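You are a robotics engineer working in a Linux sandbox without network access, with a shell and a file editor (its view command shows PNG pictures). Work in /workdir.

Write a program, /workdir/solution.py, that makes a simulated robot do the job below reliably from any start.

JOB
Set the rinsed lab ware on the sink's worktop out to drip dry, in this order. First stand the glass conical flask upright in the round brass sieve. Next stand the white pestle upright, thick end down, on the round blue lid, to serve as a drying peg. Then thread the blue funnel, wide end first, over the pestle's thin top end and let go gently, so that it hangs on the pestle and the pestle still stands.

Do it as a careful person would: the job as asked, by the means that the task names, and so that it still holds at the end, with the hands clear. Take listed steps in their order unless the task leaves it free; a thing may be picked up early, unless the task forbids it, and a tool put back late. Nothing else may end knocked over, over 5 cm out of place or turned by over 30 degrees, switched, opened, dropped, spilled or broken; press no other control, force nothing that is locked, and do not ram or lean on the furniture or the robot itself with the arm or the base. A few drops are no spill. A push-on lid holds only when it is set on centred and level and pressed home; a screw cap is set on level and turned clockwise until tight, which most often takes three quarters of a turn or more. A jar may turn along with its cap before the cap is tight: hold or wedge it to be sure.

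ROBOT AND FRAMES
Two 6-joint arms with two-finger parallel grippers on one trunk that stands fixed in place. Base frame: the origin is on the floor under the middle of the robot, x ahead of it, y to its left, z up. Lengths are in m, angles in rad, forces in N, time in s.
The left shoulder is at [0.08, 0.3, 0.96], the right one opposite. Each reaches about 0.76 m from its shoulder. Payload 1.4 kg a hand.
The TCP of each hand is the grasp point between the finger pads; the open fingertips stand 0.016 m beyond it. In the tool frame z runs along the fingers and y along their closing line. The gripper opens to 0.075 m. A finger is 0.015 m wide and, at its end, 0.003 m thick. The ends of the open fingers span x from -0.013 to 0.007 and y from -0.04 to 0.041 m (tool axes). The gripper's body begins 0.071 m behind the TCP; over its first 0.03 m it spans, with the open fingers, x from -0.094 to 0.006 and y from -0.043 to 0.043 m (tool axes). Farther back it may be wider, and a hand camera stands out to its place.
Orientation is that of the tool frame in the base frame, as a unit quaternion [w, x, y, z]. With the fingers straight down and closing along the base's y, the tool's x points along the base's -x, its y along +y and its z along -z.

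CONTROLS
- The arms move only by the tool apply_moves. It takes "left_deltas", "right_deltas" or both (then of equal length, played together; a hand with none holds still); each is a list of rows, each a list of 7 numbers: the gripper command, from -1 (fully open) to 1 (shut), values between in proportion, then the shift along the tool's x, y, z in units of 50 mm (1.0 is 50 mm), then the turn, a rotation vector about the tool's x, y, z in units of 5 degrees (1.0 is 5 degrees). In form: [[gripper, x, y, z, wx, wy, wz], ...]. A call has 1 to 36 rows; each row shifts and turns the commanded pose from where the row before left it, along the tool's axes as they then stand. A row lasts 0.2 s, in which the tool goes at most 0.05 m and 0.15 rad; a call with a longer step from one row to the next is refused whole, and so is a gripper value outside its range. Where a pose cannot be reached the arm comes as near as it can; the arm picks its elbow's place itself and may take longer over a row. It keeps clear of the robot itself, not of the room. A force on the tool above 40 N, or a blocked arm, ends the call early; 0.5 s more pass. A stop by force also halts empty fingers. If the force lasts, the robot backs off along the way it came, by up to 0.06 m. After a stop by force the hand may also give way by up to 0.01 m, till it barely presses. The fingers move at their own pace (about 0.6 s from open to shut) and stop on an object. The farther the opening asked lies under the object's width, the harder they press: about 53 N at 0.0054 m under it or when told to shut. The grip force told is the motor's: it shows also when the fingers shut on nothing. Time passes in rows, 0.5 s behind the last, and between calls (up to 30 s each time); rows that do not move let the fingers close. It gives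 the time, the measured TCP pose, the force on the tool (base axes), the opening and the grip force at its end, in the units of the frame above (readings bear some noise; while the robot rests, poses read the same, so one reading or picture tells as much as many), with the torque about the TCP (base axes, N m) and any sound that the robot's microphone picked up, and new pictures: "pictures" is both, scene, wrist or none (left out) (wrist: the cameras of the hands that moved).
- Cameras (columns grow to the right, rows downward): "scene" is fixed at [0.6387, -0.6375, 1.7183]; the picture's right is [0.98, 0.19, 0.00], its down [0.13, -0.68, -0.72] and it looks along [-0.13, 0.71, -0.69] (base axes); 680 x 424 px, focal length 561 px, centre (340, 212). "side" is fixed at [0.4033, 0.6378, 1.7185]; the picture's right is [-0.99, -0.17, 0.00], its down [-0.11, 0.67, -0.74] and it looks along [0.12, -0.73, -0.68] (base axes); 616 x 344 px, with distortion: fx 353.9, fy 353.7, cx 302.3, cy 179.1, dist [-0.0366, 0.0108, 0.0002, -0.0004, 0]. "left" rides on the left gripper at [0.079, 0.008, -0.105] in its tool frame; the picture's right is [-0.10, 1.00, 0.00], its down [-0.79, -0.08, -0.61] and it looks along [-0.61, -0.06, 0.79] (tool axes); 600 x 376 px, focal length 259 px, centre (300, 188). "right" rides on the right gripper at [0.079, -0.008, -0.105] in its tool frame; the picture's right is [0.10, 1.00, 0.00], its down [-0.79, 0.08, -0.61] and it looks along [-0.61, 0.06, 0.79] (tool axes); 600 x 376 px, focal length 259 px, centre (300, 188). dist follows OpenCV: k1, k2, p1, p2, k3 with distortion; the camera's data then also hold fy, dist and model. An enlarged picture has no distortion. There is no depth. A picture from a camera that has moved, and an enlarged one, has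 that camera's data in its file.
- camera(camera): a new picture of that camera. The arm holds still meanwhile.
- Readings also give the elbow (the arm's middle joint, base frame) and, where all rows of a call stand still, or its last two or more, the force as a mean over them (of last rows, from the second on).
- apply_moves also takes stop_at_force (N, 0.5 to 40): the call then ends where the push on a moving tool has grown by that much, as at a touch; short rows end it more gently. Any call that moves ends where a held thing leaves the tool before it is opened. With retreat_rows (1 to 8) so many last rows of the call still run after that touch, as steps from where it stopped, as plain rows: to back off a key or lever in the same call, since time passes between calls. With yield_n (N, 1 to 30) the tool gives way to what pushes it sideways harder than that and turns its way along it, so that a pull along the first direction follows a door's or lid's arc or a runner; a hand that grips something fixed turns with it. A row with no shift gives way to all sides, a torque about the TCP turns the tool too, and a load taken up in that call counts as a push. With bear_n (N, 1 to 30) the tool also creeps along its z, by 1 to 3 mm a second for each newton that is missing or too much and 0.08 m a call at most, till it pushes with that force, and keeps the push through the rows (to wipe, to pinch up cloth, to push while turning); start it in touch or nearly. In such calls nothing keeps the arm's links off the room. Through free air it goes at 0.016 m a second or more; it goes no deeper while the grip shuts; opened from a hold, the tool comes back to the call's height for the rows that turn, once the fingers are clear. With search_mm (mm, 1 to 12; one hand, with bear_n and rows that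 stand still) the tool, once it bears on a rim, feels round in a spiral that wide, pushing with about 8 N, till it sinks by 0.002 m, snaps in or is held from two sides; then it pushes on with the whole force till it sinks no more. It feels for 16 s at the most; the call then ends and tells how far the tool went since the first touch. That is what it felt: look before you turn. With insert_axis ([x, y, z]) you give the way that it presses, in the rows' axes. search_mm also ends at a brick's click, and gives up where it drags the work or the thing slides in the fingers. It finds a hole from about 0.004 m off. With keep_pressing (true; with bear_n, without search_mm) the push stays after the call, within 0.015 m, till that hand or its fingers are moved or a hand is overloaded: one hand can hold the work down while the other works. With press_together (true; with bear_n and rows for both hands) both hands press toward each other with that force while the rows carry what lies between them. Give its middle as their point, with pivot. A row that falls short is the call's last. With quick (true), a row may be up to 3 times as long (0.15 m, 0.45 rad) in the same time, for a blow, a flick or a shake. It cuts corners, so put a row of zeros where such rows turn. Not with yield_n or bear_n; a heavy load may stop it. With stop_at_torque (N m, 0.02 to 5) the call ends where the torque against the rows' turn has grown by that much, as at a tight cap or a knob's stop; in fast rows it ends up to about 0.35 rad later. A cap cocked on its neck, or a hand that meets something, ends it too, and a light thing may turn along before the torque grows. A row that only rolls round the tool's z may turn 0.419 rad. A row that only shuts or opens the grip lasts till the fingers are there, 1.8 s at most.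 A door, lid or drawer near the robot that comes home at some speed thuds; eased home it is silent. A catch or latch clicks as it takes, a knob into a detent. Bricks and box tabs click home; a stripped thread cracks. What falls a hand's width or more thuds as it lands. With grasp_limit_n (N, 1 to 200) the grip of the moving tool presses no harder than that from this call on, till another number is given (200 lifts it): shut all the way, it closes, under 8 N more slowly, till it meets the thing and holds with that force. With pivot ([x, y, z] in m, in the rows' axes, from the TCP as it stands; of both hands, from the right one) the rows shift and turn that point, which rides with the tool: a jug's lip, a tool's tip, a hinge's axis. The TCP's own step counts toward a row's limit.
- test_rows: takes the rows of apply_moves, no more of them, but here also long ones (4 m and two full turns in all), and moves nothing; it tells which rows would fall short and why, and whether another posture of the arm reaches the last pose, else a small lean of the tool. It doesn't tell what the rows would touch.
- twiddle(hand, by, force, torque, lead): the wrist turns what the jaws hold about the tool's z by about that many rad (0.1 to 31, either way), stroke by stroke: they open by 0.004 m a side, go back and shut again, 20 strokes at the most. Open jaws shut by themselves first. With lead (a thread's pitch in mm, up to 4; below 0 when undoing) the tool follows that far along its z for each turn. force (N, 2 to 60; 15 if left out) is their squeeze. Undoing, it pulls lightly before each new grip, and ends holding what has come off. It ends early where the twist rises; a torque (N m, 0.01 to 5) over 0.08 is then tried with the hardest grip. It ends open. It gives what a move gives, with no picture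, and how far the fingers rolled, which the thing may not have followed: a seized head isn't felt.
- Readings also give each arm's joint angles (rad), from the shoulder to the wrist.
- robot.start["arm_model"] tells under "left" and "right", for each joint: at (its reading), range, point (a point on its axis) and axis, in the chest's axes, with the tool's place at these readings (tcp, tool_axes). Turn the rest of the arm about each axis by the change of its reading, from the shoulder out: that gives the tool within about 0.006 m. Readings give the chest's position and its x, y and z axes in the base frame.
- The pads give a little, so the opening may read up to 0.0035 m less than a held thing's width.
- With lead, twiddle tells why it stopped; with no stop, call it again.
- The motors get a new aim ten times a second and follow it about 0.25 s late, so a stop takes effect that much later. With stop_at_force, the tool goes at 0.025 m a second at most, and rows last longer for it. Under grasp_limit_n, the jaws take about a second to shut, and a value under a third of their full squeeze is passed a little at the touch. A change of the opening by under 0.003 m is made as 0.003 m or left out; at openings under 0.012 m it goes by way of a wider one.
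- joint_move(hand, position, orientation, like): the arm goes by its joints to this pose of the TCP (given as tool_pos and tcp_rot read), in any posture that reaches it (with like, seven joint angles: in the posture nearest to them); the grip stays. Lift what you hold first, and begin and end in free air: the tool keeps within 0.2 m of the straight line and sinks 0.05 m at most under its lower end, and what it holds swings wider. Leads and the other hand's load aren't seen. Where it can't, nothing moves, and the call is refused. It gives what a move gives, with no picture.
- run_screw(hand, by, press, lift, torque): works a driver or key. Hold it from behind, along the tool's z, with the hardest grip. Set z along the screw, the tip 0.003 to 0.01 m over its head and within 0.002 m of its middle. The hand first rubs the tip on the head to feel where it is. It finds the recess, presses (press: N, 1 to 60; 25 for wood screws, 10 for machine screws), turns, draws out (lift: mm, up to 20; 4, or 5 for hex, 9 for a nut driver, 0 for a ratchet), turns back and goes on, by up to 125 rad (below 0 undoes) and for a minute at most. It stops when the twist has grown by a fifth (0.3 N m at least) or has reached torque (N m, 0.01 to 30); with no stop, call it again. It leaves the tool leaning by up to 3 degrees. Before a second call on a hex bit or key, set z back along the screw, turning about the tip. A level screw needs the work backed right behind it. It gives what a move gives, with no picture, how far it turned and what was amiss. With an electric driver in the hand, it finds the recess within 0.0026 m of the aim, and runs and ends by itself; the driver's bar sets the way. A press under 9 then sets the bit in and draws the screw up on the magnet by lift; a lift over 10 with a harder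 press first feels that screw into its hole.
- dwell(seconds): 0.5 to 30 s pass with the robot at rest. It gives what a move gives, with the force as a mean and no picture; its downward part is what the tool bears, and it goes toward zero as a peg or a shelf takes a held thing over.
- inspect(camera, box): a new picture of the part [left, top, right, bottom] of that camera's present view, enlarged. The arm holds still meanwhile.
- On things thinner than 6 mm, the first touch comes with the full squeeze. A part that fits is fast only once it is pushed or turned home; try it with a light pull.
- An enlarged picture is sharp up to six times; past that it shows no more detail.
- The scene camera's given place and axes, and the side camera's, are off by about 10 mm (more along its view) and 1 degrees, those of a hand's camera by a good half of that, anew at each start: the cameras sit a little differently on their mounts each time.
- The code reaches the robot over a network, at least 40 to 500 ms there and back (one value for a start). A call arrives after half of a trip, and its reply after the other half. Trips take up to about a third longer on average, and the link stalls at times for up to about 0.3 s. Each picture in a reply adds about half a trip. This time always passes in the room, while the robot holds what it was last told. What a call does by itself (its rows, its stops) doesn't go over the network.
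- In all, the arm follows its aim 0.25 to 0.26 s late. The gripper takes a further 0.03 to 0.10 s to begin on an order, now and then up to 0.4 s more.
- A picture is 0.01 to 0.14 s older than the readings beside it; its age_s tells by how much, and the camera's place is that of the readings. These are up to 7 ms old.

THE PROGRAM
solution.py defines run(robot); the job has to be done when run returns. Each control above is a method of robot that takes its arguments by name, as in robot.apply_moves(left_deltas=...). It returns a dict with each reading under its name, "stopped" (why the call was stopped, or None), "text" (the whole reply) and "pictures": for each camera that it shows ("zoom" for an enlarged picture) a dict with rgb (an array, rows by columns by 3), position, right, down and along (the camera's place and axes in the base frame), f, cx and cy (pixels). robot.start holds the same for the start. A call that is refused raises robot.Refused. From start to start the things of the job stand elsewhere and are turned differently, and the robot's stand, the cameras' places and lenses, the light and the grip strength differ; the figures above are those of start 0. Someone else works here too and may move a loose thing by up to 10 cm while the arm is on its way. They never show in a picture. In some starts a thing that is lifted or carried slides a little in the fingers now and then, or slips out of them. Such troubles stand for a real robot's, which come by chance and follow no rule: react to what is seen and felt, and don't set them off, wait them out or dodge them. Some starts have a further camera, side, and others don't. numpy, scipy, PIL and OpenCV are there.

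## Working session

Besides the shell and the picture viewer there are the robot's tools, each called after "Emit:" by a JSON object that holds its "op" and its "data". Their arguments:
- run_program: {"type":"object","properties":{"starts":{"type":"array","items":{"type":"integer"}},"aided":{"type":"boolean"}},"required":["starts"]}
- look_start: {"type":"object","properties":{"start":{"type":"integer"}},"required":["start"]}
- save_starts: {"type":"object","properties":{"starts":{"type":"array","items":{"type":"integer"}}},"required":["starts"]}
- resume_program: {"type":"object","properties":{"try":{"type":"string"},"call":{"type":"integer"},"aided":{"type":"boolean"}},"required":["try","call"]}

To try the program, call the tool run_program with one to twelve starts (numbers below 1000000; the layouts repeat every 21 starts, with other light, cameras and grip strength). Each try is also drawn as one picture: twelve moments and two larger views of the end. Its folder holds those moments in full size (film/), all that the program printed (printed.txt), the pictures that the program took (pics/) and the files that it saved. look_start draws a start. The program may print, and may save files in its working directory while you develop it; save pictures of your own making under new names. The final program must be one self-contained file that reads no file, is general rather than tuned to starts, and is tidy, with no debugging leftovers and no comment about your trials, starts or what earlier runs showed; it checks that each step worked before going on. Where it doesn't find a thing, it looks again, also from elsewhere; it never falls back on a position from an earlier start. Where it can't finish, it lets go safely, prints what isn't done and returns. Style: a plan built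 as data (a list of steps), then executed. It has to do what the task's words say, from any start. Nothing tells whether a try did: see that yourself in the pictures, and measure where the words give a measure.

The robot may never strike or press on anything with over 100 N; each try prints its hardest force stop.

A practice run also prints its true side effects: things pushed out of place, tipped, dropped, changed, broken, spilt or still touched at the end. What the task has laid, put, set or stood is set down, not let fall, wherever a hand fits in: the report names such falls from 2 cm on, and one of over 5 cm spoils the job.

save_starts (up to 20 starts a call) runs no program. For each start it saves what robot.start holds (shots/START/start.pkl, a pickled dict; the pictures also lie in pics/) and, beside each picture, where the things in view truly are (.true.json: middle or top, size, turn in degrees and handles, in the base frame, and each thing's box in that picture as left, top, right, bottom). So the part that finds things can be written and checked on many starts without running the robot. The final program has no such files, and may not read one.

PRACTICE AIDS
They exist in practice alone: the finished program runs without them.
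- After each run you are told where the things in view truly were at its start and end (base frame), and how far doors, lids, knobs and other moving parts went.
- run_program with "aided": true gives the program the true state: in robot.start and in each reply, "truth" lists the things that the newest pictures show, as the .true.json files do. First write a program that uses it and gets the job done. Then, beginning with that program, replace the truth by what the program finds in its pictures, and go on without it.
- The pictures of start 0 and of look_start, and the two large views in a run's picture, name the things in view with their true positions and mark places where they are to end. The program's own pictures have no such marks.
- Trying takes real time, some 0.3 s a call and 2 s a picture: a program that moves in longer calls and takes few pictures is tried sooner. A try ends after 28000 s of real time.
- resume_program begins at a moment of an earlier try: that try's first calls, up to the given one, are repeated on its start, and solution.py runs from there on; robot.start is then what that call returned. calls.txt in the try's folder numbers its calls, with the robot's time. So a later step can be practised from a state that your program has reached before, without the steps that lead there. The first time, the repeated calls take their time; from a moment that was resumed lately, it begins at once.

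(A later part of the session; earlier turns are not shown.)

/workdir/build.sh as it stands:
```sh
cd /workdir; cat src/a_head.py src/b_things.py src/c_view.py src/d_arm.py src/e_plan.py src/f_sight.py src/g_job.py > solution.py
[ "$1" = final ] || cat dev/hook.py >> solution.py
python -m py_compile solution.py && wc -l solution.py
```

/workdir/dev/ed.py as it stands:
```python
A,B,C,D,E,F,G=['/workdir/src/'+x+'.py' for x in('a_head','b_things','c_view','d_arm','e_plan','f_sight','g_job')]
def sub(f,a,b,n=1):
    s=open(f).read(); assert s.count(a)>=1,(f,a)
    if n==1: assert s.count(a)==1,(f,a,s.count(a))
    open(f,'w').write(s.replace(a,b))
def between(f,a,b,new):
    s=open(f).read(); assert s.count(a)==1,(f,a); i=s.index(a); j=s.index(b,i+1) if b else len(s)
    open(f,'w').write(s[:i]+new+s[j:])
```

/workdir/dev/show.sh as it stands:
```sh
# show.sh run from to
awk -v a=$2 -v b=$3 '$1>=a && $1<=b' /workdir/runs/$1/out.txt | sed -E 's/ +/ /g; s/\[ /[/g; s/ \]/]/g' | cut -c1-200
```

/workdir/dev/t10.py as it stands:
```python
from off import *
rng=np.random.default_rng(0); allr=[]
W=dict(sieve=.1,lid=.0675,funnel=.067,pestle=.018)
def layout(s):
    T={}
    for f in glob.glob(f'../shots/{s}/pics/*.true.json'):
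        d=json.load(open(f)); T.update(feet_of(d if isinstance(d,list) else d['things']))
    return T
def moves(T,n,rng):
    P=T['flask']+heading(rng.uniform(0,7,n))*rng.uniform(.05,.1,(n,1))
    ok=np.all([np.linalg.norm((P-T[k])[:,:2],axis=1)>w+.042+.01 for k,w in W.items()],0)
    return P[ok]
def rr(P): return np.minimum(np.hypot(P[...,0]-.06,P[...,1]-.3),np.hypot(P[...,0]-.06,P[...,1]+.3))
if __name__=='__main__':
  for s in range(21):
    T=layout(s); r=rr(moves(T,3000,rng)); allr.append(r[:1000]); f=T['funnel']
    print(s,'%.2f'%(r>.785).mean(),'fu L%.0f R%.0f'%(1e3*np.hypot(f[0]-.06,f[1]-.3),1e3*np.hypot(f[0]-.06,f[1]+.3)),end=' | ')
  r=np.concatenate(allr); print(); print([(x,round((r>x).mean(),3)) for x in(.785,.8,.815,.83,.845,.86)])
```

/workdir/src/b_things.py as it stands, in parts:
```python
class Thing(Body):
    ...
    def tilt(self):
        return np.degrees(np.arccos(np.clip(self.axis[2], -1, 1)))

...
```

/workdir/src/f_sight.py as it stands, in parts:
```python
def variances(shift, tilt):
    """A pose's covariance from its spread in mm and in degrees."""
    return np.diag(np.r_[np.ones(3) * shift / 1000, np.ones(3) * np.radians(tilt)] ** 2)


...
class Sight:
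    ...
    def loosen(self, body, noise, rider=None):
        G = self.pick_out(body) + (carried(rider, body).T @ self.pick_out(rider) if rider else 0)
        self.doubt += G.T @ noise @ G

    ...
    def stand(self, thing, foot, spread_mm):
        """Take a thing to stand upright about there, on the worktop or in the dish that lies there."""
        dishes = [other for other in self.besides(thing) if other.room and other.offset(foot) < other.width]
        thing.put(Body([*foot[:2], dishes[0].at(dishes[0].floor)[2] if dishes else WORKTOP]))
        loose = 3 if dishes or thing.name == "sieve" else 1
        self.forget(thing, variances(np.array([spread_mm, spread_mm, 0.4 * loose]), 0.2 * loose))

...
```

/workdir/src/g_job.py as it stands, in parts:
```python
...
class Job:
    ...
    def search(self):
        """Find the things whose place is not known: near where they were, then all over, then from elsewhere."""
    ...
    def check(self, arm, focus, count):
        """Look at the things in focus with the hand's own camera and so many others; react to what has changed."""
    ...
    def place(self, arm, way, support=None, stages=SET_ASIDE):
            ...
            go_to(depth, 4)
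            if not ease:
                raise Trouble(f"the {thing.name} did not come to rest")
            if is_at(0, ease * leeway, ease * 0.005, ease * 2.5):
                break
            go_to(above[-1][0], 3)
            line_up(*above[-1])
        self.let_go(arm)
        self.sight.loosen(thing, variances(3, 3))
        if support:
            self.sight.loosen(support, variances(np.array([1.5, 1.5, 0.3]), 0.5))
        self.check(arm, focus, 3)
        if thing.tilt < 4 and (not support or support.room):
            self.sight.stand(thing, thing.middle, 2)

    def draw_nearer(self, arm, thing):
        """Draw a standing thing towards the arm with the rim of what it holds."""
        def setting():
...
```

View /tmp/a.png

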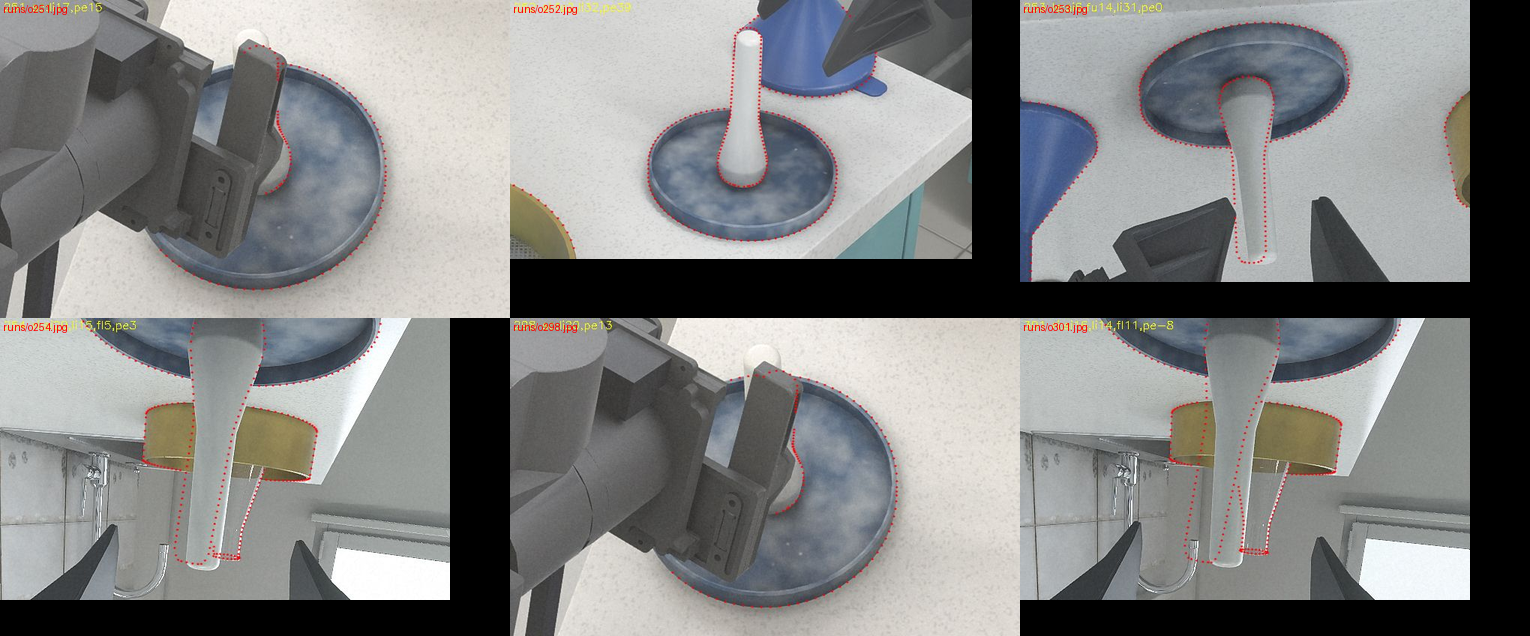

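```bash
cd /workdir/dev; python - <<'E'
from ed import *
sub(G,'''        self.sight.loosen(thing, variances(3, 3))
        if support:
            self.sight.loosen(support, variances(np.array([1.5, 1.5, 0.3]), 0.5))
        self.check(arm, focus, 3)
        if thing.tilt < 4 and (not support or support.room):
            self.sight.stand(thing, thing.middle, 2)
''','''        if support:
            self.sight.loosen(support, variances(np.array([1.5, 1.5, 0.3]), 0.5))
        if support and not support.room:
            self.sight.loosen(thing, variances(3, 3))
        else:
            self.sight.stand(thing, thing.p, 3)
        self.check(arm, focus, 3)
''')
E
cd ..; sh build.sh; python - <<'E'
# how well the estimates agreed with the truth right after each release, and the in-hand tilt, in earlier logged runs
import glob,re
for f in sorted(glob.glob('/workdir/runs/02[45]*/out.txt')+glob.glob('/workdir/runs/03[18]*/out.txt')+glob.glob('/workdir/runs/041*/out.txt')):
    o=[]
    for l in open(f):
        m=re.search(r'(flask|pestle|funnel) err\[(.*?)\].*tilt([\d.]+)/(\d+)',l)
        if m:
            e=max(abs(float(x)) for x in m[2].split())
            if abs(float(m[3])-int(m[4]))>3.5 or (e>6.5 and 'at[' in l): o.append('%s:%s e%.0f t%s/%s'%(l.split()[0],m[1][:2],e,m[3],m[4]))
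    if o: print(f.split('/')[3],' | '.join(o[:8]),len(o))
E
```

```text
1460 solution.py
024_start82 74:fu e9 t56.4/56 1
025_start45 103:fl e543 t0.0/99 | 132:fl e543 t0.0/99 | 160:fl e543 t0.0/99 | 163:fl e322 t0.0/99 | 193:fl e324 t0.0/99 | 194:fl e543 t0.0/99 | 205:pe e88 t0.1/95 | 208:pe e88 t0.0/95 8
025_start47 233:fu e6 t4.4/9 1
025_start52 165:fl e225 t0.0/99 | 176:fl e226 t0.0/99 2
025_start54 92:fu e7 t52.2/52 1
031_start68 85:fl e658 t0.0/99 | 95:fl e507 t0.0/99 | 102:fl e507 t0.0/99 | 105:fl e507 t0.0/99 | 131:fl e506 t0.0/99 | 138:fl e507 t0.0/99 | 141:fl e507 t0.0/99 | 167:fl e507 t0.0/99 19
```

Emit:
{"op": "run_program", "data": {"starts": [117,200,201,202,203,204,205,206,207,208,209,210], "aided": true}}

```text
start 117: the program ran to its end; ended at 507 s after 363 calls; force stops 0; side effects: none; picture: runs/045_start117/film.png
truly, at the start (base frame, m): conical flask middle [0.828, -0.218, 0.982], turned 117.0 degrees; test sieve middle [0.76, 0.094, 0.935], turned 89.0 degrees; porcelain pestle middle [0.599, -0.257, 0.97], turned -158.0 degrees; quicklime tub lid middle [0.541, -0.05, 0.916], turned -33.0 degrees; funnel middle [0.467, -0.197, 0.972], turned 135.0 degrees
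truly, at the end (base frame, m): conical flask middle [0.747, 0.099, 0.992], turned 131.0 degrees; test sieve middle [0.76, 0.094, 0.935], turned 89.0 degrees; porcelain pestle middle [0.543, -0.049, 0.974], turned -154.0 degrees; quicklime tub lid middle [0.541, -0.05, 0.916], turned -33.0 degrees; funnel middle [0.535, -0.044, 1.025], turned 149.0 degrees
truly, parts that move: lime remover bottle trigger turns from 0 (shut) to 20 (open) degrees: -0 at the start, -0 to -0 on the way, -0 at the end
the flask has moved

start 200: the program ran to its end; ended at 288 s after 259 calls; force stops 0; side effects: none; picture: runs/045_start200/film.png
truly, at the start (base frame, m): conical flask middle [0.706, -0.014, 0.982], turned 3.0 degrees; test sieve middle [0.545, 0.2, 0.935], turned -180.0 degrees; porcelain pestle middle [0.75, -0.097, 0.97], turned -176.0 degrees; quicklime tub lid middle [0.526, -0.024, 0.916], turned 95.0 degrees; funnel middle [0.635, -0.193, 0.972], turned -98.0 degrees
truly, at the end (base frame, m): conical flask middle [0.535, 0.189, 0.992], turned 26.0 degrees; test sieve middle [0.545, 0.2, 0.935], turned 180.0 degrees; porcelain pestle middle [0.527, -0.024, 0.974], turned -141.0 degrees; quicklime tub lid middle [0.526, -0.024, 0.916], turned 95.0 degrees; funnel middle [0.529, -0.033, 1.026], turned -79.0 degrees
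truly, parts that move: lime remover bottle trigger turns from 0 (shut) to 20 (open) degrees: -0 at the start, -0 to -0 on the way, -0 at the end

start 201: the program ran to its end; ended at 462 s after 369 calls; force stops 0; side effects: none; picture: runs/045_start201/film.png
truly, at the start (base frame, m): conical flask middle [0.828, -0.218, 0.982], turned 117.0 degrees; test sieve middle [0.76, 0.094, 0.935], turned 89.0 degrees; porcelain pestle middle [0.599, -0.257, 0.97], turned -158.0 degrees; quicklime tub lid middle [0.541, -0.05, 0.916], turned -33.0 degrees; funnel middle [0.467, -0.197, 0.972], turned 135.0 degrees
truly, at the end (base frame, m): conical flask middle [0.746, 0.099, 0.992], turned 135.0 degrees; test sieve middle [0.76, 0.094, 0.935], turned 89.0 degrees; porcelain pestle middle [0.54, -0.05, 0.974], turned -164.0 degrees; quicklime tub lid middle [0.541, -0.05, 0.916], turned -33.0 degrees; funnel middle [0.531, -0.045, 1.026], turned 150.0 degrees
truly, parts that move: lime remover bottle trigger turns from 0 (shut) to 20 (open) degrees: -0 at the start, -0 to -0 on the way, -0 at the end
the right arm stopped: stopped in row 5 (right hand): the held thing left the tool; the commanded pose is now the measured one

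start 202: the program ran to its end; ended at 221 s after 263 calls; force stops 0; side effects: none; picture: runs/045_start202/film.png
truly, at the start (base frame, m): conical flask middle [0.775, 0.184, 0.982], turned -162.0 degrees; test sieve middle [0.716, 0.486, 0.935], turned 135.0 degrees; porcelain pestle middle [0.618, 0.106, 0.97], turned -143.0 degrees; quicklime tub lid middle [0.602, 0.319, 0.916], turned -143.0 degrees; funnel middle [0.44, 0.248, 0.972], turned -125.0 degrees
truly, at the end (base frame, m): conical flask middle [0.703, 0.482, 0.992], turned -137.0 degrees; test sieve middle [0.716, 0.486, 0.935], turned 135.0 degrees; porcelain pestle middle [0.606, 0.319, 0.974], turned -132.0 degrees; quicklime tub lid middle [0.604, 0.319, 0.916], turned -143.0 degrees; funnel middle [0.601, 0.31, 1.026], turned -116.0 degrees
truly, parts that move: lime remover bottle trigger turns from 0 (shut) to 20 (open) degrees: -0 at the start, -0 to -0 on the way, -0 at the end

start 203: the program ran to its end; ended at 237 s after 267 calls; force stops 0; side effects: none; picture: runs/045_start203/film.png
truly, at the start (base frame, m): conical flask middle [0.61, 0.085, 0.982], turned 22.0 degrees; test sieve middle [0.702, 0.377, 0.935], turned 12.0 degrees; porcelain pestle middle [0.542, -0.017, 0.97], turned 153.0 degrees; quicklime tub lid middle [0.521, 0.234, 0.916], turned 34.0 degrees; funnel middle [0.41, 0.099, 0.972], turned 135.0 degrees; lime remover bottle middle [0.672, -0.191, 1.045], turned 135.0 degrees; lime remover bottle trigger middle [0.698, -0.217, 1.135], turned to -0.0 degrees (shut 0.0, open 20.0); cupboard door middle [0.493, 0.3, 0.515], turned to 0.0 degrees (shut 0.0, open 94.0)
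truly, at the end (base frame, m): conical flask middle [0.7, 0.376, 0.992], turned 53.0 degrees; test sieve middle [0.702, 0.377, 0.935], turned 12.0 degrees; porcelain pestle middle [0.523, 0.234, 0.974], turned 162.0 degrees; quicklime tub lid middle [0.522, 0.234, 0.916], turned 34.0 degrees; funnel middle [0.513, 0.238, 1.026], turned 157.0 degrees; lime remover bottle middle [0.672, -0.191, 1.045], turned 135.0 degrees
truly, parts that move: lime remover bottle trigger turns from 0 (shut) to 20 (open) degrees: -0 at the start, -0 to -0 on the way, -0 at the end; cupboard door turns from 0 (shut) to 94 (open) degrees: 0 at the start, 0 to 0 on the way, 0 at the end

start 204: the program ran to its end; ended at 219 s after 252 calls; force stops 0; side effects: none; picture: runs/045_start204/film.png
truly, at the start (base frame, m): conical flask middle [0.647, 0.163, 0.982], turned -48.0 degrees; test sieve middle [0.709, 0.413, 0.937], turned -135.0 degrees; porcelain pestle middle [0.631, 0.04, 0.97], turned 48.0 degrees; quicklime tub lid middle [0.525, 0.281, 0.916], turned 135.0 degrees; funnel middle [0.452, 0.065, 0.972], turned -93.0 degrees; lime remover bottle middle [0.666, -0.115, 1.045], turned 135.0 degrees; cupboard door middle [0.493, 0.3, 0.515], turned to 0.0 degrees (shut 0.0, open 94.0); lime remover bottle trigger middle [0.692, -0.141, 1.135], turned to -0.0 degrees (shut 0.0, open 20.0)
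truly, at the end (base frame, m): conical flask middle [0.709, 0.416, 0.994], turned -30.0 degrees; test sieve middle [0.709, 0.413, 0.937], turned -135.0 degrees; porcelain pestle middle [0.526, 0.279, 0.974], turned 78.0 degrees; quicklime tub lid middle [0.526, 0.279, 0.916], turned 135.0 degrees; funnel middle [0.53, 0.27, 1.026], turned -65.0 degrees
truly, parts that move: cupboard door turns from 0 (shut) to 94 (open) degrees: 0 at the start, 0 to 0 on the way, 0 at the end; lime remover bottle trigger turns from 0 (shut) to 20 (open) degrees: -0 at the start, -0 to -0 on the way, -0 at the end

start 205: the program ran to its end; ended at 220 s after 273 calls; force stops 0; side effects: none; picture: runs/045_start205/film.png
truly, at the start (base frame, m): conical flask middle [0.694, 0.032, 0.982], turned -10.0 degrees; test sieve middle [0.519, 0.1, 0.935], turned -180.0 degrees; porcelain pestle middle [0.653, -0.19, 0.97], turned 78.0 degrees; quicklime tub lid middle [0.519, -0.08, 0.916], turned -180.0 degrees; funnel middle [0.503, -0.277, 0.972], turned 20.0 degrees
truly, at the end (base frame, m): conical flask middle [0.505, 0.106, 0.992], turned 5.0 degrees; test sieve middle [0.519, 0.1, 0.935], turned -180.0 degrees; porcelain pestle middle [0.519, -0.079, 0.974], turned 102.0 degrees; quicklime tub lid middle [0.519, -0.08, 0.916], turned -180.0 degrees; funnel middle [0.527, -0.073, 1.026], turned 42.0 degrees
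truly, parts that move: tap lever turns from 0 (shut) to 40 (open) degrees: -0 at the start, -0 to -0 on the way, -0 at the end; lime remover bottle trigger turns from 0 (shut) to 20 (open) degrees: -0 at the start, -0 to -0 on the way, -0 at the end
the flask has moved

start 206: the program ran to its end; ended at 206 s after 257 calls; force stops 0; side effects: none; picture: runs/045_start206/film.png
truly, at the start (base frame, m): conical flask middle [0.781, -0.223, 0.982], turned 44.0 degrees; test sieve middle [0.755, 0.053, 0.937], turned 40.0 degrees; porcelain pestle middle [0.554, -0.248, 0.97], turned 54.0 degrees; quicklime tub lid middle [0.586, -0.063, 0.916], turned 135.0 degrees; funnel middle [0.437, -0.172, 0.972], turned -92.0 degrees
truly, at the end (base frame, m): conical flask middle [0.729, 0.039, 0.994], turned 33.0 degrees; test sieve middle [0.755, 0.053, 0.937], turned 40.0 degrees; porcelain pestle middle [0.587, -0.065, 0.974], turned 51.0 degrees; quicklime tub lid middle [0.586, -0.063, 0.916], turned 135.0 degrees; funnel middle [0.588, -0.075, 1.026], turned -87.0 degrees
truly, parts that move: lime remover bottle trigger turns from 0 (shut) to 20 (open) degrees: -0 at the start, -0 to -0 on the way, -0 at the end

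start 207: the program ran to its end; ended at 386 s after 311 calls; force stops 0; side effects: none; picture: runs/045_start207/film.png
truly, at the start (base frame, m): conical flask middle [0.752, 0.172, 0.982], turned 172.0 degrees; test sieve middle [0.512, 0.207, 0.935], turned -88.0 degrees; porcelain pestle middle [0.747, -0.075, 0.97], turned -135.0 degrees; quicklime tub lid middle [0.539, 0.02, 0.916], turned -180.0 degrees; funnel middle [0.516, -0.155, 0.972], turned 172.0 degrees
truly, at the end (base frame, m): conical flask middle [0.498, 0.211, 0.992], turned -155.0 degrees; test sieve middle [0.512, 0.207, 0.935], turned -88.0 degrees; porcelain pestle middle [0.54, 0.022, 0.974], turned -102.0 degrees; quicklime tub lid middle [0.539, 0.02, 0.916], turned -180.0 degrees; funnel middle [0.53, 0.02, 1.025], turned -167.0 degrees
truly, parts that move: tap lever turns from 0 (shut) to 40 (open) degrees: -0 at the start, -0 to -0 on the way, -0 at the end; tap spout turns from 0 (shut) to 60 (open) degrees: 0 at the start, 0 to 0 on the way, 0 at the end; lime remover bottle trigger turns from 0 (shut) to 20 (open) degrees: -0 at the start, -0 to -0 on the way, -0 at the end
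the funnel has moved
the right arm stopped: stopped in row 8 (right hand): the held thing left the tool; the commanded pose is now the measured one

start 208: the program ran to its end; ended at 547 s after 456 calls; force stops 0; side effects: none; picture: runs/045_start208/film.png
truly, at the start (base frame, m): conical flask middle [0.784, 0.025, 0.982], turned 75.0 degrees; test sieve middle [0.57, 0.193, 0.937], turned -97.0 degrees; porcelain pestle middle [0.777, -0.129, 0.97], turned -123.0 degrees; quicklime tub lid middle [0.573, -0.03, 0.916], turned -180.0 degrees; funnel middle [0.661, -0.227, 0.972], turned -172.0 degrees
truly, at the end (base frame, m): conical flask middle [0.555, 0.196, 0.994], turned 64.0 degrees; test sieve middle [0.57, 0.193, 0.937], turned -97.0 degrees; porcelain pestle middle [0.573, -0.029, 0.974], turned -97.0 degrees; quicklime tub lid middle [0.573, -0.03, 0.916], turned 180.0 degrees; funnel middle [0.564, -0.033, 1.025], turned -156.0 degrees
truly, parts that move: lime remover bottle trigger turns from 0 (shut) to 20 (open) degrees: -0 at the start, -0 to -0 on the way, -0 at the end
the fingers fall short of the flask
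the funnel has moved
the funnel could not be lined up

start 209: the program ran to its end; ended at 373 s after 415 calls; force stops 0; side effects: none; picture: runs/045_start209/film.png
truly, at the start (base frame, m): conical flask middle [0.805, 0.15, 0.982], turned 113.0 degrees; test sieve middle [0.749, 0.352, 0.937], turned -127.0 degrees; porcelain pestle middle [0.517, -0.054, 0.97], turned -177.0 degrees; quicklime tub lid middle [0.546, 0.256, 0.916], turned 131.0 degrees; funnel middle [0.448, 0.058, 0.972], turned -23.0 degrees; lime remover bottle middle [0.682, -0.181, 1.045], turned 135.0 degrees; lime remover bottle trigger middle [0.708, -0.207, 1.135], turned to -0.0 degrees (shut 0.0, open 20.0); cupboard door middle [0.493, 0.3, 0.515], turned to 0.0 degrees (shut 0.0, open 94.0)
truly, at the end (base frame, m): conical flask middle [0.735, 0.352, 0.994], turned 144.0 degrees; test sieve middle [0.749, 0.352, 0.937], turned -127.0 degrees; porcelain pestle middle [0.549, 0.256, 0.974], turned -176.0 degrees; quicklime tub lid middle [0.547, 0.256, 0.916], turned 131.0 degrees; funnel middle [0.558, 0.257, 1.026], turned 7.0 degrees
truly, parts that move: lime remover bottle trigger turns from 0 (shut) to 20 (open) degrees: -0 at the start, -0 to -0 on the way, -0 at the end; cupboard door turns from 0 (shut) to 94 (open) degrees: 0 at the start, 0 to 0 on the way, 0 at the end
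the flask has moved

start 210: the program ran to its end; ended at 253 s after 250 calls; force stops 0; side effects: none; picture: runs/045_start210/film.png
truly, at the start (base frame, m): conical flask middle [0.734, 0.037, 0.982], turned 56.0 degrees; test sieve middle [0.552, 0.2, 0.935], turned -180.0 degrees; porcelain pestle middle [0.714, -0.201, 0.97], turned -6.0 degrees; quicklime tub lid middle [0.5, 0.006, 0.916], turned 175.0 degrees; funnel middle [0.666, -0.101, 0.972], turned -5.0 degrees
truly, at the end (base frame, m): conical flask middle [0.539, 0.203, 0.992], turned 42.0 degrees; test sieve middle [0.552, 0.2, 0.935], turned 180.0 degrees; porcelain pestle middle [0.502, 0.008, 0.974], turned 21.0 degrees; quicklime tub lid middle [0.502, 0.007, 0.916], turned 175.0 degrees; funnel middle [0.511, 0.01, 1.026], turned 14.0 degrees
truly, parts that move: lime remover bottle trigger turns from 0 (shut) to 20 (open) degrees: -0 at the start, -0 to -0 on the way, -0 at the end
```

```bash
cd /workdir; grep -c "NOT DONE" runs/045*/out.txt | grep -v ":0"; python dev/sum.py '045_start20[178]' ; n=$(grep "TROUBLE the funnel could" runs/045_start208/out.txt | head -1 | awk '{print $1}'); sh dev/show.sh 045_start208 $((n-62)) $((n+22)) | sed -E 's/ arm\[.*//; s/(,?(si|fl|li)-?[0-9]+)//g' 
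```

```text
== 045_start201
30 flask right r0.780 pitch0 [124. 14.] yaw10 | 69 PLACE flask None gap35.8 [-3.8 133.6 15.1] cost34 | 112 flask left r0.729 pitch4 [116. -2.] yaw-10 | 224 STOP held@5 None | 224 TROUBLE the right arm stopped: held@5 | 369 END sim 459 real 1005 cpu 94 pics 230
== 045_start207
30 flask left r0.703 pitch4 [124. 3.3] yaw-32 | 108 TRUE MOVE funnel [71. 18.2 0.] tilt 0 to [596.9 -138.2 972.] hands [459, 211] | 118 confirm funnel False [527.4 -157.7 910.2] true [596.9 -138.2 972.] | 118 TROUBLE the funnel has moved | 161 STOP held@8 None | 161 TROUBLE the right arm stopped: held@8 | 311 END sim 383 real 946 cpu 49 pics 194
== 045_start208
30 flask left r0.780 pitch-12 [132. 14.] yaw10 | 57 TROUBLE the fingers fall short of the flask | 71 TRUE MOVE funnel [-55. 44.2 0.] tilt 0 to [615.9 -181.4 972.] hands [596, 202] | 72 TRUE MOVE funnel [-8. 6.2 0.] tilt 0 to [607.8 -175.3 972.] hands [529, 114] | 81 TROUBLE the funnel has moved | 127 TRUE MOVE flask [-16. 5. 0.] tilt 0 to [768. 30. 982.] hands [557, 106] | 129 TRUE MOVE flask [-19. 5. 0.] tilt 0 to [748. 35. 982.] hands [540, 105] | 131 TRUE MOVE flask [-6. 0. 0.] tilt 0 to [742. 35. 982.] hands [522, 105] | 132 TRUE MOVE flask [-15. 5. 0.] tilt 0 to [727. 40. 982.] hands [517, 107] | 133 TRUE MOVE flask [-13. 3. 0.] tilt 0 to [714. 43. 982.] hands [502, 107] | 141 PLACE funnel None gap15.0 [42.1 118.1 -7.7] cost113 | 180 TROUBLE the funnel could not be lined up | 180 PLACE funnel None gap15.0 [39.9 115.4 -4.8] cost103 | 233 flask left r0.716 pitch8 [116. -2.] yaw20 | 456 END sim 544 real 1197 cpu 95 pics 268
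121 sc:fu24,pe25 si:,fu18,pe16 le:fu21,pe27 ri:fu11 funnel err[-3.2 -5.2 10.9] sd[0.6 0.6 0.4] tilt65.0/65 at[67.2 -58.6 190.9]
121 stroke right r800 cost2 [1. -18.8 16.8 14.7 14.9 56.8 745.] z1055 shift [-68.6 20.1 0.]
123 slide miss [-0.5 -0.1 1. -0.2 0.1 0.3] lead [1.2 0.3 -8.1 -0.5 0.5 -0.]
124 slide miss [-1.4 1. 2.1 0.3 -0.6 -0.2] lead [-0.2 1.3 -6. -0.2 -0.2 -0.2]
126 slide miss [-0.9 1.4 3.4 0.2 0.3 0.7] lead [-3.4 5.5 1. 0.5 1. 0.9]
127 TRUE MOVE flask [-16. 5. 0.] tilt 0 to [768. 30. 982.] hands [557, 106]
128 slide miss [-0.7 -0.2 3.7 -0. -0.5 0.1] lead [-4.9 6. 8.6 0.5 0.2 1.2]
129 TRUE MOVE flask [-19. 5. 0.] tilt 0 to [748. 35. 982.] hands [540, 105]
130 slide miss [1.7 -3.3 0.8 0. -0.5 -0.5] lead [-2.9 -0.5 15. 0.8 -1.9 0.2]
131 TRUE MOVE flask [-6. 0. 0.] tilt 0 to [742. 35. 982.] hands [522, 105]
131 slide miss [-1.9 2.6 0.6 -0.3 0.1 -0.1] lead [-4.8 2.1 15.6 0.5 -1.7 0.1]
132 TRUE MOVE flask [-15. 5. 0.] tilt 0 to [727. 40. 982.] hands [517, 107]
132 slide miss [0.1 -0.4 -1.4 0.1 0.2 0.2] lead [-4.7 1.7 14.2 0.6 -1.5 0.3]
133 TRUE MOVE flask [-13. 3. 0.] tilt 0 to [714. 43. 982.] hands [502, 107]
133 slide miss [-0.3 0.4 -1.2 -0. 0.4 0.1] lead [-5. 2. 13. 0.5 -1.1 0.4]
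135 slide miss [1.5 0. -0.8 0. 0.1 -0.3] lead [-0.8 -2. 11.5 0.6 -0.8 -0.1]
138 slide miss [0.5 0.8 1.4 -0. -0.3 -0.1] lead [-3.7 -3.1 10.9 0.6 -0.9 0.2]
141 sc:,fu6,pe9 si:,fu8,pe7 le:,fu1,pe26 flask err[2. 0.3 1.3] sd[0.6 0.9 0.5] tilt0.0/0
141 confirm flask True [732.3 39. 909.4] true [713. 43. 982.]
141 PLACE funnel None gap15.0 [42.1 118.1 -7.7] cost113
145 si:,fu16,pe22 ri:fu9
148 si:,fu16,pe23 ri:fu9
151 si:,fu20,pe19 ri:fu11
156 sc:fu25,pe27 si:fu19,pe2 le:fu29,pe29 ri:fu11,pe15 funnel err[0.1 -0.7 1.6] sd[1.2 1. 0.7] tilt0.7/1
157 slide miss [13.7 1.5 -0.9 -0.1 0.1 0.3] lead [0.4 -2.9 1.5 0.2 -0.4 -0.2]
160 sc:fu23,pe26 le:fu27,pe16 ri:fu11,pe15 funnel err[0.4 -0. 1.1] sd[1.4 1.2 0.8] tilt0.1/0
161 slide miss [14.5 2.6 1.4 -0. 0.1 0.2] lead [-0.2 -2. 3. 0.2 -0.3 0.]
164 sc:fu23,pe26 le:fu28,pe16 ri:fu12,pe21 funnel err[0.3 -0.7 1.9] sd[1.5 1.3 0.8] tilt0.0/0
166 slide miss [14.8 2.3 -0.5 0. 0.2 -0.1] lead [-0.9 -0.9 5.2 0.3 -0.5 0.2]
169 sc:fu24,pe25 le:fu29,pe15 ri:fu12,pe19 funnel err[0.6 -0.6 1.4] sd[1.6 1.4 0.8] tilt0.2/0
170 slide miss [15.7 1.9 -0.3 -0. 0.2 0.] lead [-0.8 -0.8 4.8 0.2 -0.3 0.3]
173 sc:fu23,pe26 le:fu29,pe15 ri:fu11,pe18 funnel err[0.1 -0.4 2.] sd[1.7 1.5 0.8] tilt0.2/0
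177 slide miss [14.5 2.4 4.9 0.2 -0.2 0.2] lead [1. -0.3 2.3 0.2 -0.3 0.3]
180 si:fu17,pe6 le:fu28,pe15 ri:fu12,pe20 funnel err[0.9 0.3 1.1] sd[1.7 1.5 0.8] tilt0.4/0
180 TROUBLE the funnel could not be lined up
180 PLACE funnel None gap15.0 [39.9 115.4 -4.8] cost103
183 sc:,fu22,pe20 ri:fu13,pe18
188 sc:fu23,pe26 si:fu14,pe2 le:fu28,pe20 ri:fu11,pe16 funnel err[0.7 -1.5 2.7] sd[1.3 1. 0.8] tilt1.4/1
191 slide miss [15.8 2.1 -0.3 -0.1 0. 0.] lead [0.2 -2.3 0.3 0.2 -0.1 0.]
194 sc:fu25,pe27 le:fu29,pe16 ri:fu4,pe17 funnel err[-0.6 -1.9 2.] sd[1.5 1.2 0.8] tilt0.5/1
198 slide miss [14.5 1.9 -3.3 0. 0.1 -0.1] lead [-0.1 -2.5 3.4 0.1 -0.7 0.2]
201 sc:fu24,pe25 le:fu29,pe16 ri:fu6,pe15 funnel err[-0.7 -1. 1.9] sd[1.6 1.3 0.8] tilt0.2/0
202 slide miss [14.6 2.3 0.6 0.1 -0.1 0.1] lead [0.8 -1.8 4. 0.1 -0.8 0.3]
```

```bash
cd /workdir; sh build.sh final; grep -n "truth\|open(\|pickle\|DEV\|SLIDE" solution.py; awk 'length>120' solution.py; python -m pyflakes solution.py 2>&1 | head; cp solution.py dev/final_046.py; ls runs | sed 's/.*start//' | sort -n | uniq | awk '$1>=124' | tr '\n' ' '
```

```text
1359 solution.py
python3.13: No module named pyflakes
200 201 202 203 204 205 206 207 208 209 210 
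```

Emit:
{"op": "run_program", "data": {"starts": [124,125,126,127,128,129,130,131,132,133,134,135]}}

```text
start 124: the program ran to its end; ended at 624 s after 433 calls; force stops 0; side effects: none; picture: runs/046_start124/film.png
truly, at the start (base frame, m): conical flask middle [0.784, 0.025, 0.982], turned 75.0 degrees; test sieve middle [0.57, 0.193, 0.937], turned -97.0 degrees; porcelain pestle middle [0.777, -0.129, 0.97], turned -123.0 degrees; quicklime tub lid middle [0.573, -0.03, 0.916], turned -180.0 degrees; funnel middle [0.661, -0.227, 0.972], turned -172.0 degrees
truly, at the end (base frame, m): conical flask middle [0.559, 0.189, 0.994], turned 56.0 degrees; test sieve middle [0.573, 0.187, 0.937], turned -98.0 degrees; porcelain pestle middle [0.777, -0.129, 0.97], turned -123.0 degrees; quicklime tub lid middle [0.573, -0.03, 0.916], turned -180.0 degrees; funnel middle [0.641, -0.177, 0.972], turned -168.0 degrees
truly, parts that move: lime remover bottle trigger turns from 0 (shut) to 20 (open) degrees: -0 at the start, -0 to -0 on the way, -0 at the end
the flask has moved
the flask is out of reach
the flask has not come as far as meant
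the pestle cannot be taken to where it is needed
the pestle cannot be taken to where it is needed
the pestle cannot be taken to where it is needed
Not done: stand the pestle upright on the lid
Not done: hang the funnel on the pestle

start 125: the program ran to its end; ended at 317 s after 286 calls; force stops 0; side effects: none; picture: runs/046_start125/film.png
truly, at the start (base frame, m): conical flask middle [0.805, 0.15, 0.982], turned 113.0 degrees; test sieve middle [0.749, 0.352, 0.937], turned -127.0 degrees; porcelain pestle middle [0.517, -0.054, 0.97], turned -177.0 degrees; quicklime tub lid middle [0.546, 0.256, 0.916], turned 131.0 degrees; funnel middle [0.448, 0.058, 0.972], turned -23.0 degrees; lime remover bottle middle [0.682, -0.181, 1.045], turned 135.0 degrees; lime remover bottle trigger middle [0.708, -0.207, 1.135], turned to -0.0 degrees (shut 0.0, open 20.0); cupboard door middle [0.493, 0.3, 0.515], turned to 0.0 degrees (shut 0.0, open 94.0)
truly, at the end (base frame, m): conical flask middle [0.738, 0.351, 0.994], turned 129.0 degrees; test sieve middle [0.749, 0.352, 0.937], turned -127.0 degrees; porcelain pestle middle [0.55, 0.256, 0.974], turned -164.0 degrees; quicklime tub lid middle [0.548, 0.256, 0.916], turned 131.0 degrees; funnel middle [0.56, 0.257, 1.026], turned 5.0 degrees
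truly, parts that move: lime remover bottle trigger turns from 0 (shut) to 20 (open) degrees: -0 at the start, -0 to -0 on the way, -0 at the end; cupboard door turns from 0 (shut) to 94 (open) degrees: 0 at the start, 0 to 0 on the way, 0 at the end; tap lever turns from 0 (shut) to 40 (open) degrees: -0 at the start, -0 to -0 on the way, -0 at the end

start 126: the program ran to its end; ended at 237 s after 261 calls; force stops 0; side effects: none; picture: runs/046_start126/film.png
truly, at the start (base frame, m): conical flask middle [0.734, 0.037, 0.982], turned 56.0 degrees; test sieve middle [0.552, 0.2, 0.935], turned -180.0 degrees; porcelain pestle middle [0.714, -0.201, 0.97], turned -6.0 degrees; quicklime tub lid middle [0.5, 0.006, 0.916], turned 175.0 degrees; funnel middle [0.666, -0.101, 0.972], turned -5.0 degrees
truly, at the end (base frame, m): conical flask middle [0.54, 0.204, 0.992], turned 46.0 degrees; test sieve middle [0.552, 0.2, 0.935], turned -180.0 degrees; porcelain pestle middle [0.5, 0.007, 0.974], turned 25.0 degrees; quicklime tub lid middle [0.5, 0.006, 0.916], turned 175.0 degrees; funnel middle [0.51, 0.008, 1.025], turned 11.0 degrees
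truly, parts that move: lime remover bottle trigger turns from 0 (shut) to 20 (open) degrees: -0 at the start, -0 to -0 on the way, -0 at the end

start 127: the program ran to its end; ended at 326 s after 277 calls; force stops 0; side effects: none; picture: runs/046_start127/film.png
truly, at the start (base frame, m): conical flask middle [0.773, 0.002, 0.982], turned -46.0 degrees; test sieve middle [0.628, 0.234, 0.937], turned -96.0 degrees; porcelain pestle middle [0.636, -0.119, 0.97], turned 56.0 degrees; quicklime tub lid middle [0.515, 0.021, 0.916], turned 174.0 degrees; funnel middle [0.508, -0.172, 0.972], turned -73.0 degrees
truly, at the end (base frame, m): conical flask middle [0.6, 0.238, 0.994], turned -29.0 degrees; test sieve middle [0.628, 0.234, 0.937], turned -96.0 degrees; porcelain pestle middle [0.515, 0.021, 0.974], turned 54.0 degrees; quicklime tub lid middle [0.515, 0.021, 0.916], turned 174.0 degrees; funnel middle [0.52, 0.013, 1.026], turned -54.0 degrees
truly, parts that move: lime remover bottle trigger turns from 0 (shut) to 20 (open) degrees: -0 at the start, -0 to -0 on the way, -0 at the end

start 128: the program ran to its end; ended at 304 s after 262 calls; force stops 0; side effects: none; picture: runs/046_start128/film.png
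truly, at the start (base frame, m): conical flask middle [0.742, 0.029, 0.982], turned -90.0 degrees; test sieve middle [0.697, 0.371, 0.935], turned 61.0 degrees; porcelain pestle middle [0.474, 0.012, 0.97], turned -159.0 degrees; quicklime tub lid middle [0.544, 0.219, 0.916], turned 135.0 degrees; funnel middle [0.4, 0.132, 0.972], turned 144.0 degrees; lime remover bottle middle [0.686, -0.177, 1.045], turned 135.0 degrees; lime remover bottle trigger middle [0.712, -0.203, 1.135], turned to -0.0 degrees (shut 0.0, open 20.0); cupboard door middle [0.493, 0.3, 0.515], turned to 0.0 degrees (shut 0.0, open 94.0)
truly, at the end (base frame, m): conical flask middle [0.682, 0.369, 0.992], turned -52.0 degrees; test sieve middle [0.697, 0.371, 0.935], turned 61.0 degrees; porcelain pestle middle [0.544, 0.219, 0.974], turned -154.0 degrees; quicklime tub lid middle [0.545, 0.219, 0.916], turned 135.0 degrees; funnel middle [0.535, 0.222, 1.025], turned 159.0 degrees
truly, parts that move: lime remover bottle trigger turns from 0 (shut) to 20 (open) degrees: -0 at the start, -0 to -0 on the way, -0 at the end; cupboard door turns from 0 (shut) to 94 (open) degrees: 0 at the start, 0 to 0 on the way, 0 at the end

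start 129: the program ran to its end; ended at 353 s after 266 calls; force stops 0; side effects: none; picture: runs/046_start129/film.png
truly, at the start (base frame, m): conical flask middle [0.773, 0.102, 0.982], turned 68.0 degrees; test sieve middle [0.572, 0.192, 0.937], turned -95.0 degrees; porcelain pestle middle [0.731, -0.077, 0.97], turned -95.0 degrees; quicklime tub lid middle [0.593, -0.03, 0.916], turned -180.0 degrees; funnel middle [0.568, -0.208, 0.972], turned 44.0 degrees
truly, at the end (base frame, m): conical flask middle [0.544, 0.197, 0.994], turned 35.0 degrees; test sieve middle [0.572, 0.192, 0.937], turned -95.0 degrees; porcelain pestle middle [0.595, -0.029, 0.974], turned -86.0 degrees; quicklime tub lid middle [0.595, -0.03, 0.916], turned -180.0 degrees; funnel middle [0.6, -0.02, 1.025], turned 63.0 degrees
truly, parts that move: lime remover bottle trigger turns from 0 (shut) to 20 (open) degrees: -0 at the start, -0 to -0 on the way, -0 at the end

start 130: the program ran to its end; ended at 427 s after 361 calls; force stops 0; side effects: none; picture: runs/046_start130/film.png
truly, at the start (base frame, m): conical flask middle [0.752, -0.21, 0.982], turned 36.0 degrees; test sieve middle [0.734, 0.115, 0.935], turned 135.0 degrees; porcelain pestle middle [0.673, -0.175, 0.97], turned -132.0 degrees; quicklime tub lid middle [0.607, -0.013, 0.916], turned 135.0 degrees; funnel middle [0.526, -0.2, 0.972], turned -163.0 degrees; lime remover bottle middle [0.748, -0.409, 1.045], turned 135.0 degrees
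truly, at the end (base frame, m): conical flask middle [0.722, 0.117, 0.992], turned 65.0 degrees; test sieve middle [0.734, 0.115, 0.935], turned 135.0 degrees; porcelain pestle middle [0.607, -0.011, 0.974], turned -136.0 degrees; quicklime tub lid middle [0.607, -0.013, 0.916], turned 135.0 degrees; funnel middle [0.599, -0.016, 1.025], turned -148.0 degrees
truly, parts that move: lime remover bottle trigger turns from 0 (shut) to 20 (open) degrees: -0 at the start, -0 to -0 on the way, -0 at the end
the flask has moved

start 131: the program ran to its end; ended at 237 s after 260 calls; force stops 0; side effects: none; picture: runs/046_start131/film.png
truly, at the start (base frame, m): conical flask middle [0.807, 0.125, 0.982], turned -48.0 degrees; test sieve middle [0.618, 0.28, 0.937], turned 2.0 degrees; porcelain pestle middle [0.792, -0.116, 0.97], turned 104.0 degrees; quicklime tub lid middle [0.628, 0.081, 0.916], turned 178.0 degrees; funnel middle [0.604, -0.086, 0.972], turned -171.0 degrees
truly, at the end (base frame, m): conical flask middle [0.591, 0.281, 0.994], turned -47.0 degrees; test sieve middle [0.618, 0.28, 0.937], turned 2.0 degrees; porcelain pestle middle [0.629, 0.083, 0.974], turned 124.0 degrees; quicklime tub lid middle [0.629, 0.082, 0.916], turned 178.0 degrees; funnel middle [0.62, 0.08, 1.025], turned -157.0 degrees
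truly, parts that move: lime remover bottle trigger turns from 0 (shut) to 20 (open) degrees: -0 at the start, -0 to -0 on the way, -0 at the end

start 132: the program ran to its end; ended at 216 s after 261 calls; force stops 0; side effects: none; picture: runs/046_start132/film.png
truly, at the start (base frame, m): conical flask middle [0.747, -0.075, 0.982], turned 46.0 degrees; test sieve middle [0.697, 0.131, 0.937], turned 53.0 degrees; porcelain pestle middle [0.561, -0.272, 0.97], turned -47.0 degrees; quicklime tub lid middle [0.545, -0.022, 0.916], turned 135.0 degrees; funnel middle [0.433, -0.131, 0.972], turned -62.0 degrees; lime remover bottle middle [0.686, -0.418, 1.045], turned 135.0 degrees
truly, at the end (base frame, m): conical flask middle [0.671, 0.114, 0.994], turned 59.0 degrees; test sieve middle [0.697, 0.131, 0.937], turned 53.0 degrees; porcelain pestle middle [0.545, -0.014, 0.974], turned -40.0 degrees; quicklime tub lid middle [0.545, -0.022, 0.916], turned 135.0 degrees; funnel middle [0.551, -0.023, 1.026], turned -57.0 degrees
truly, parts that move: lime remover bottle trigger turns from 0 (shut) to 20 (open) degrees: -0 at the start, -0 to -0 on the way, -0 at the end

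start 133: the program ran to its end; ended at 225 s after 253 calls; force stops 0; side effects: none; picture: runs/046_start133/film.png
truly, at the start (base frame, m): conical flask middle [0.618, 0.399, 0.982], turned 11.0 degrees; test sieve middle [0.449, 0.567, 0.935], turned -75.0 degrees; porcelain pestle middle [0.602, 0.224, 0.97], turned -93.0 degrees; quicklime tub lid middle [0.377, 0.323, 0.916], turned 160.0 degrees; funnel middle [0.395, 0.154, 0.972], turned 12.0 degrees
truly, at the end (base frame, m): conical flask middle [0.448, 0.566, 0.992], turned 36.0 degrees; test sieve middle [0.449, 0.567, 0.935], turned -75.0 degrees; porcelain pestle middle [0.381, 0.322, 0.974], turned -81.0 degrees; quicklime tub lid middle [0.38, 0.323, 0.916], turned 160.0 degrees; funnel middle [0.388, 0.329, 1.026], turned 41.0 degrees
truly, parts that move: lime remover bottle trigger turns from 0 (shut) to 20 (open) degrees: -0 at the start, -0 to -0 on the way, -0 at the end

start 134: the program ran to its end; ended at 275 s after 267 calls; force stops 0; side effects: none; picture: runs/046_start134/film.png
truly, at the start (base frame, m): conical flask middle [0.656, 0.071, 0.982], turned -82.0 degrees; test sieve middle [0.512, 0.25, 0.935], turned -180.0 degrees; porcelain pestle middle [0.662, -0.141, 0.97], turned -52.0 degrees; quicklime tub lid middle [0.512, 0.07, 0.916], turned -180.0 degrees; funnel middle [0.518, -0.147, 0.972], turned 88.0 degrees
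truly, at the end (base frame, m): conical flask middle [0.515, 0.249, 0.992], turned -78.0 degrees; test sieve middle [0.512, 0.25, 0.935], turned 180.0 degrees; porcelain pestle middle [0.512, 0.07, 0.974], turned -47.0 degrees; quicklime tub lid middle [0.512, 0.07, 0.916], turned -180.0 degrees; funnel middle [0.509, 0.08, 1.026], turned 110.0 degrees
truly, parts that move: lime remover bottle trigger turns from 0 (shut) to 20 (open) degrees: -0 at the start, -0 to -0 on the way, -0 at the end

start 135: the program ran to its end; ended at 431 s after 346 calls; force stops 0; side effects: none; picture: runs/046_start135/film.png
truly, at the start (base frame, m): conical flask middle [0.789, -0.137, 0.982], turned -117.0 degrees; test sieve middle [0.757, 0.141, 0.935], turned -53.0 degrees; porcelain pestle middle [0.646, -0.233, 0.97], turned -64.0 degrees; quicklime tub lid middle [0.606, -0.002, 0.916], turned 135.0 degrees; funnel middle [0.464, -0.084, 0.972], turned -59.0 degrees; lime remover bottle middle [0.748, -0.398, 1.045], turned 135.0 degrees
truly, at the end (base frame, m): conical flask middle [0.744, 0.145, 0.992], turned -90.0 degrees; test sieve middle [0.757, 0.141, 0.935], turned -53.0 degrees; porcelain pestle middle [0.614, -0.006, 0.974], turned -21.0 degrees; quicklime tub lid middle [0.606, -0.002, 0.916], turned 135.0 degrees; funnel middle [0.619, -0.015, 1.026], turned -61.0 degrees
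truly, parts that move: lime remover bottle trigger turns from 0 (shut) to 20 (open) degrees: -0 at the start, -0 to -0 on the way, -0 at the end
```

```bash
cd /workdir; cmp solution.py dev/final_046.py && echo "solution.py is the build that ran in batch 046"; cat runs/046_start124/printed.txt; cat dev/h3.py
```

```text
solution.py is the build that ran in batch 046
the flask has moved
the flask is out of reach
the flask has not come as far as meant
the pestle cannot be taken to where it is needed
the pestle cannot be taken to where it is needed
the pestle cannot be taken to where it is needed
Not done: stand the pestle upright on the lid
Not done: hang the funnel on the pestle
# kinematic rollout of the whole Job with perfect sight: heights carried, distance to the bottle
from t10 import *
from multiprocessing import Pool
def bottle(T):
    d=T['sieve']-T['funnel']; a=np.arctan2(d[1],d[0])
    return T['sieve']+(np.array([0,-.545,0]) if T['sieve'][0]>.66 else np.array([.39,-.39,0]))
def sim(arg):
    s,p,*nm=arg; nm=nm[0] if nm else 'flask'; T=layout(s); b=bottle(T)
    J=Job(Fake(pickle.load(open(f'../shots/{s}/start.pkl','rb'))))
    for k,t in J.things.items(): t.p=T[k].copy(); J.homes[t]=t.p.copy(); J.sight.known.append(t)
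    J.sight.find=lambda *a:None; J.search()
    if p is not None: J.things[nm].p=p.copy()
    R=dict(b=9,o=[],h={},c=9); t0=time.time()
    def follow(a,poses,speed,lead=None):
        for q in poses:
            q=a.within_reach(q); before=a.inverse(); a.put(q); a.read=a.aim=Body(q.p,q.R)
            if a.held: a.held.put(a@before@a.held); R['h'][a.held.name]=max(R['h'].get(a.held.name,0),a.held.p[2]-WORKTOP)
            load=(a.inverse()@a.held).place(a.held.skin()) if a.held else None
            _,m,r=a.balls(a.p,a.R,a.gap,load); d=np.hypot(np.hypot(*(m-b)[:,:2].T).clip(.05)-.05,(m[:,2]-1.18).clip(0))-r
            R['b']=min(R['b'],d.min())
    Arm.follow=follow
    def set_gap(a,g): a.gap=g or 2*min(J.things.values(),key=lambda t:np.linalg.norm(t.at(.11)-a.p)+9*bool(t.room)).radius(a.p[2]-WORKTOP); a.grip=1 if g==0 else 1-2*g/.075
    Arm.set_gap=set_gap
    J.sight.calibrate=lambda c:None; J.check=lambda *a:None
    def confirm(t,f): J.sight.known.append(t); R['o'].append('HOOK'); return True
    J.sight.confirm=confirm
    def find(things,c,r): J.sight.known.extend(things)
    J.sight.find=find
    pl=J.place
    def place(a,w,u=None,*k):
        if not u: R['o'].append('aside '+a.held.name[:2])
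        t=a.held; pl(a,w,u,*k); t.put(Body(w.foot))
    J.place=place
    global PATIENCE
    import off; off.PATIENCE=12
    import io,contextlib; f=io.StringIO()
    with contextlib.redirect_stdout(f): todo=J.execute(PLAN)
    return s,None if p is None else (nm,np.round(p[:2],3).tolist()),int(R['b']*1e3),{k[:2]:int(v*1e3) for k,v in R['h'].items()},R['o'],set(f.getvalue().split('\n'))-{''},len(todo),int(time.time()-t0)
if __name__=='__main__':
    rng=np.random.default_rng(1); jobs=[]; mode=sys.argv[2]
    for s in eval(sys.argv[1]):
        if mode=='0': jobs.append((s,None)); continue
        if mode in W:
            T=layout(s); WW=dict(W,flask=.042); P=T[mode]+heading(rng.uniform(0,7,200))*rng.uniform(.05,.1,(200,1))
            n=heading(np.array(-np.pi/4 if T['sieve'][0]>.66 else 0.)); edge=min(T[k]@n-w for k,w in WW.items())
            ok=np.all([np.linalg.norm((P-T[k])[:,:2],axis=1)>w+W[mode]+.01 for k,w in WW.items() if k!=mode],0)&(P@n-W[mode]>edge-.02)
            jobs+=[(s,p,mode) for p in P[ok][:int(sys.argv[3])]]; continue
        T=layout(s); P=moves(T,400,rng); P=P[np.linalg.norm(P-bottle(T),axis=1)>.115]
        if mode=='far': P=P[rr(P)>.785]
        if mode=='near': P=P[np.argsort(np.linalg.norm(P-bottle(T),axis=1))][::12]
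        jobs+=[(s,p) for p in P[:int(sys.argv[3])]]
    with Pool(2) as pool: res=pool.map(sim,jobs,1)
    for r in res:
        if '-v' in sys.argv or r[2]<25 or r[5] or r[6]: print(*r)
    print(len(res),'bottle<0:',sum(r[2]<0 for r in res),'<25:',sum(r[2]<25 for r in res),'failed',sum(r[6]>0 for r in res),'time',np.mean([r[7] for r in res]))
    for k in('fl','pe','fu'): print(k,np.percentile([r[3].get(k,0) for r in res],[0,50,90,100]))
```

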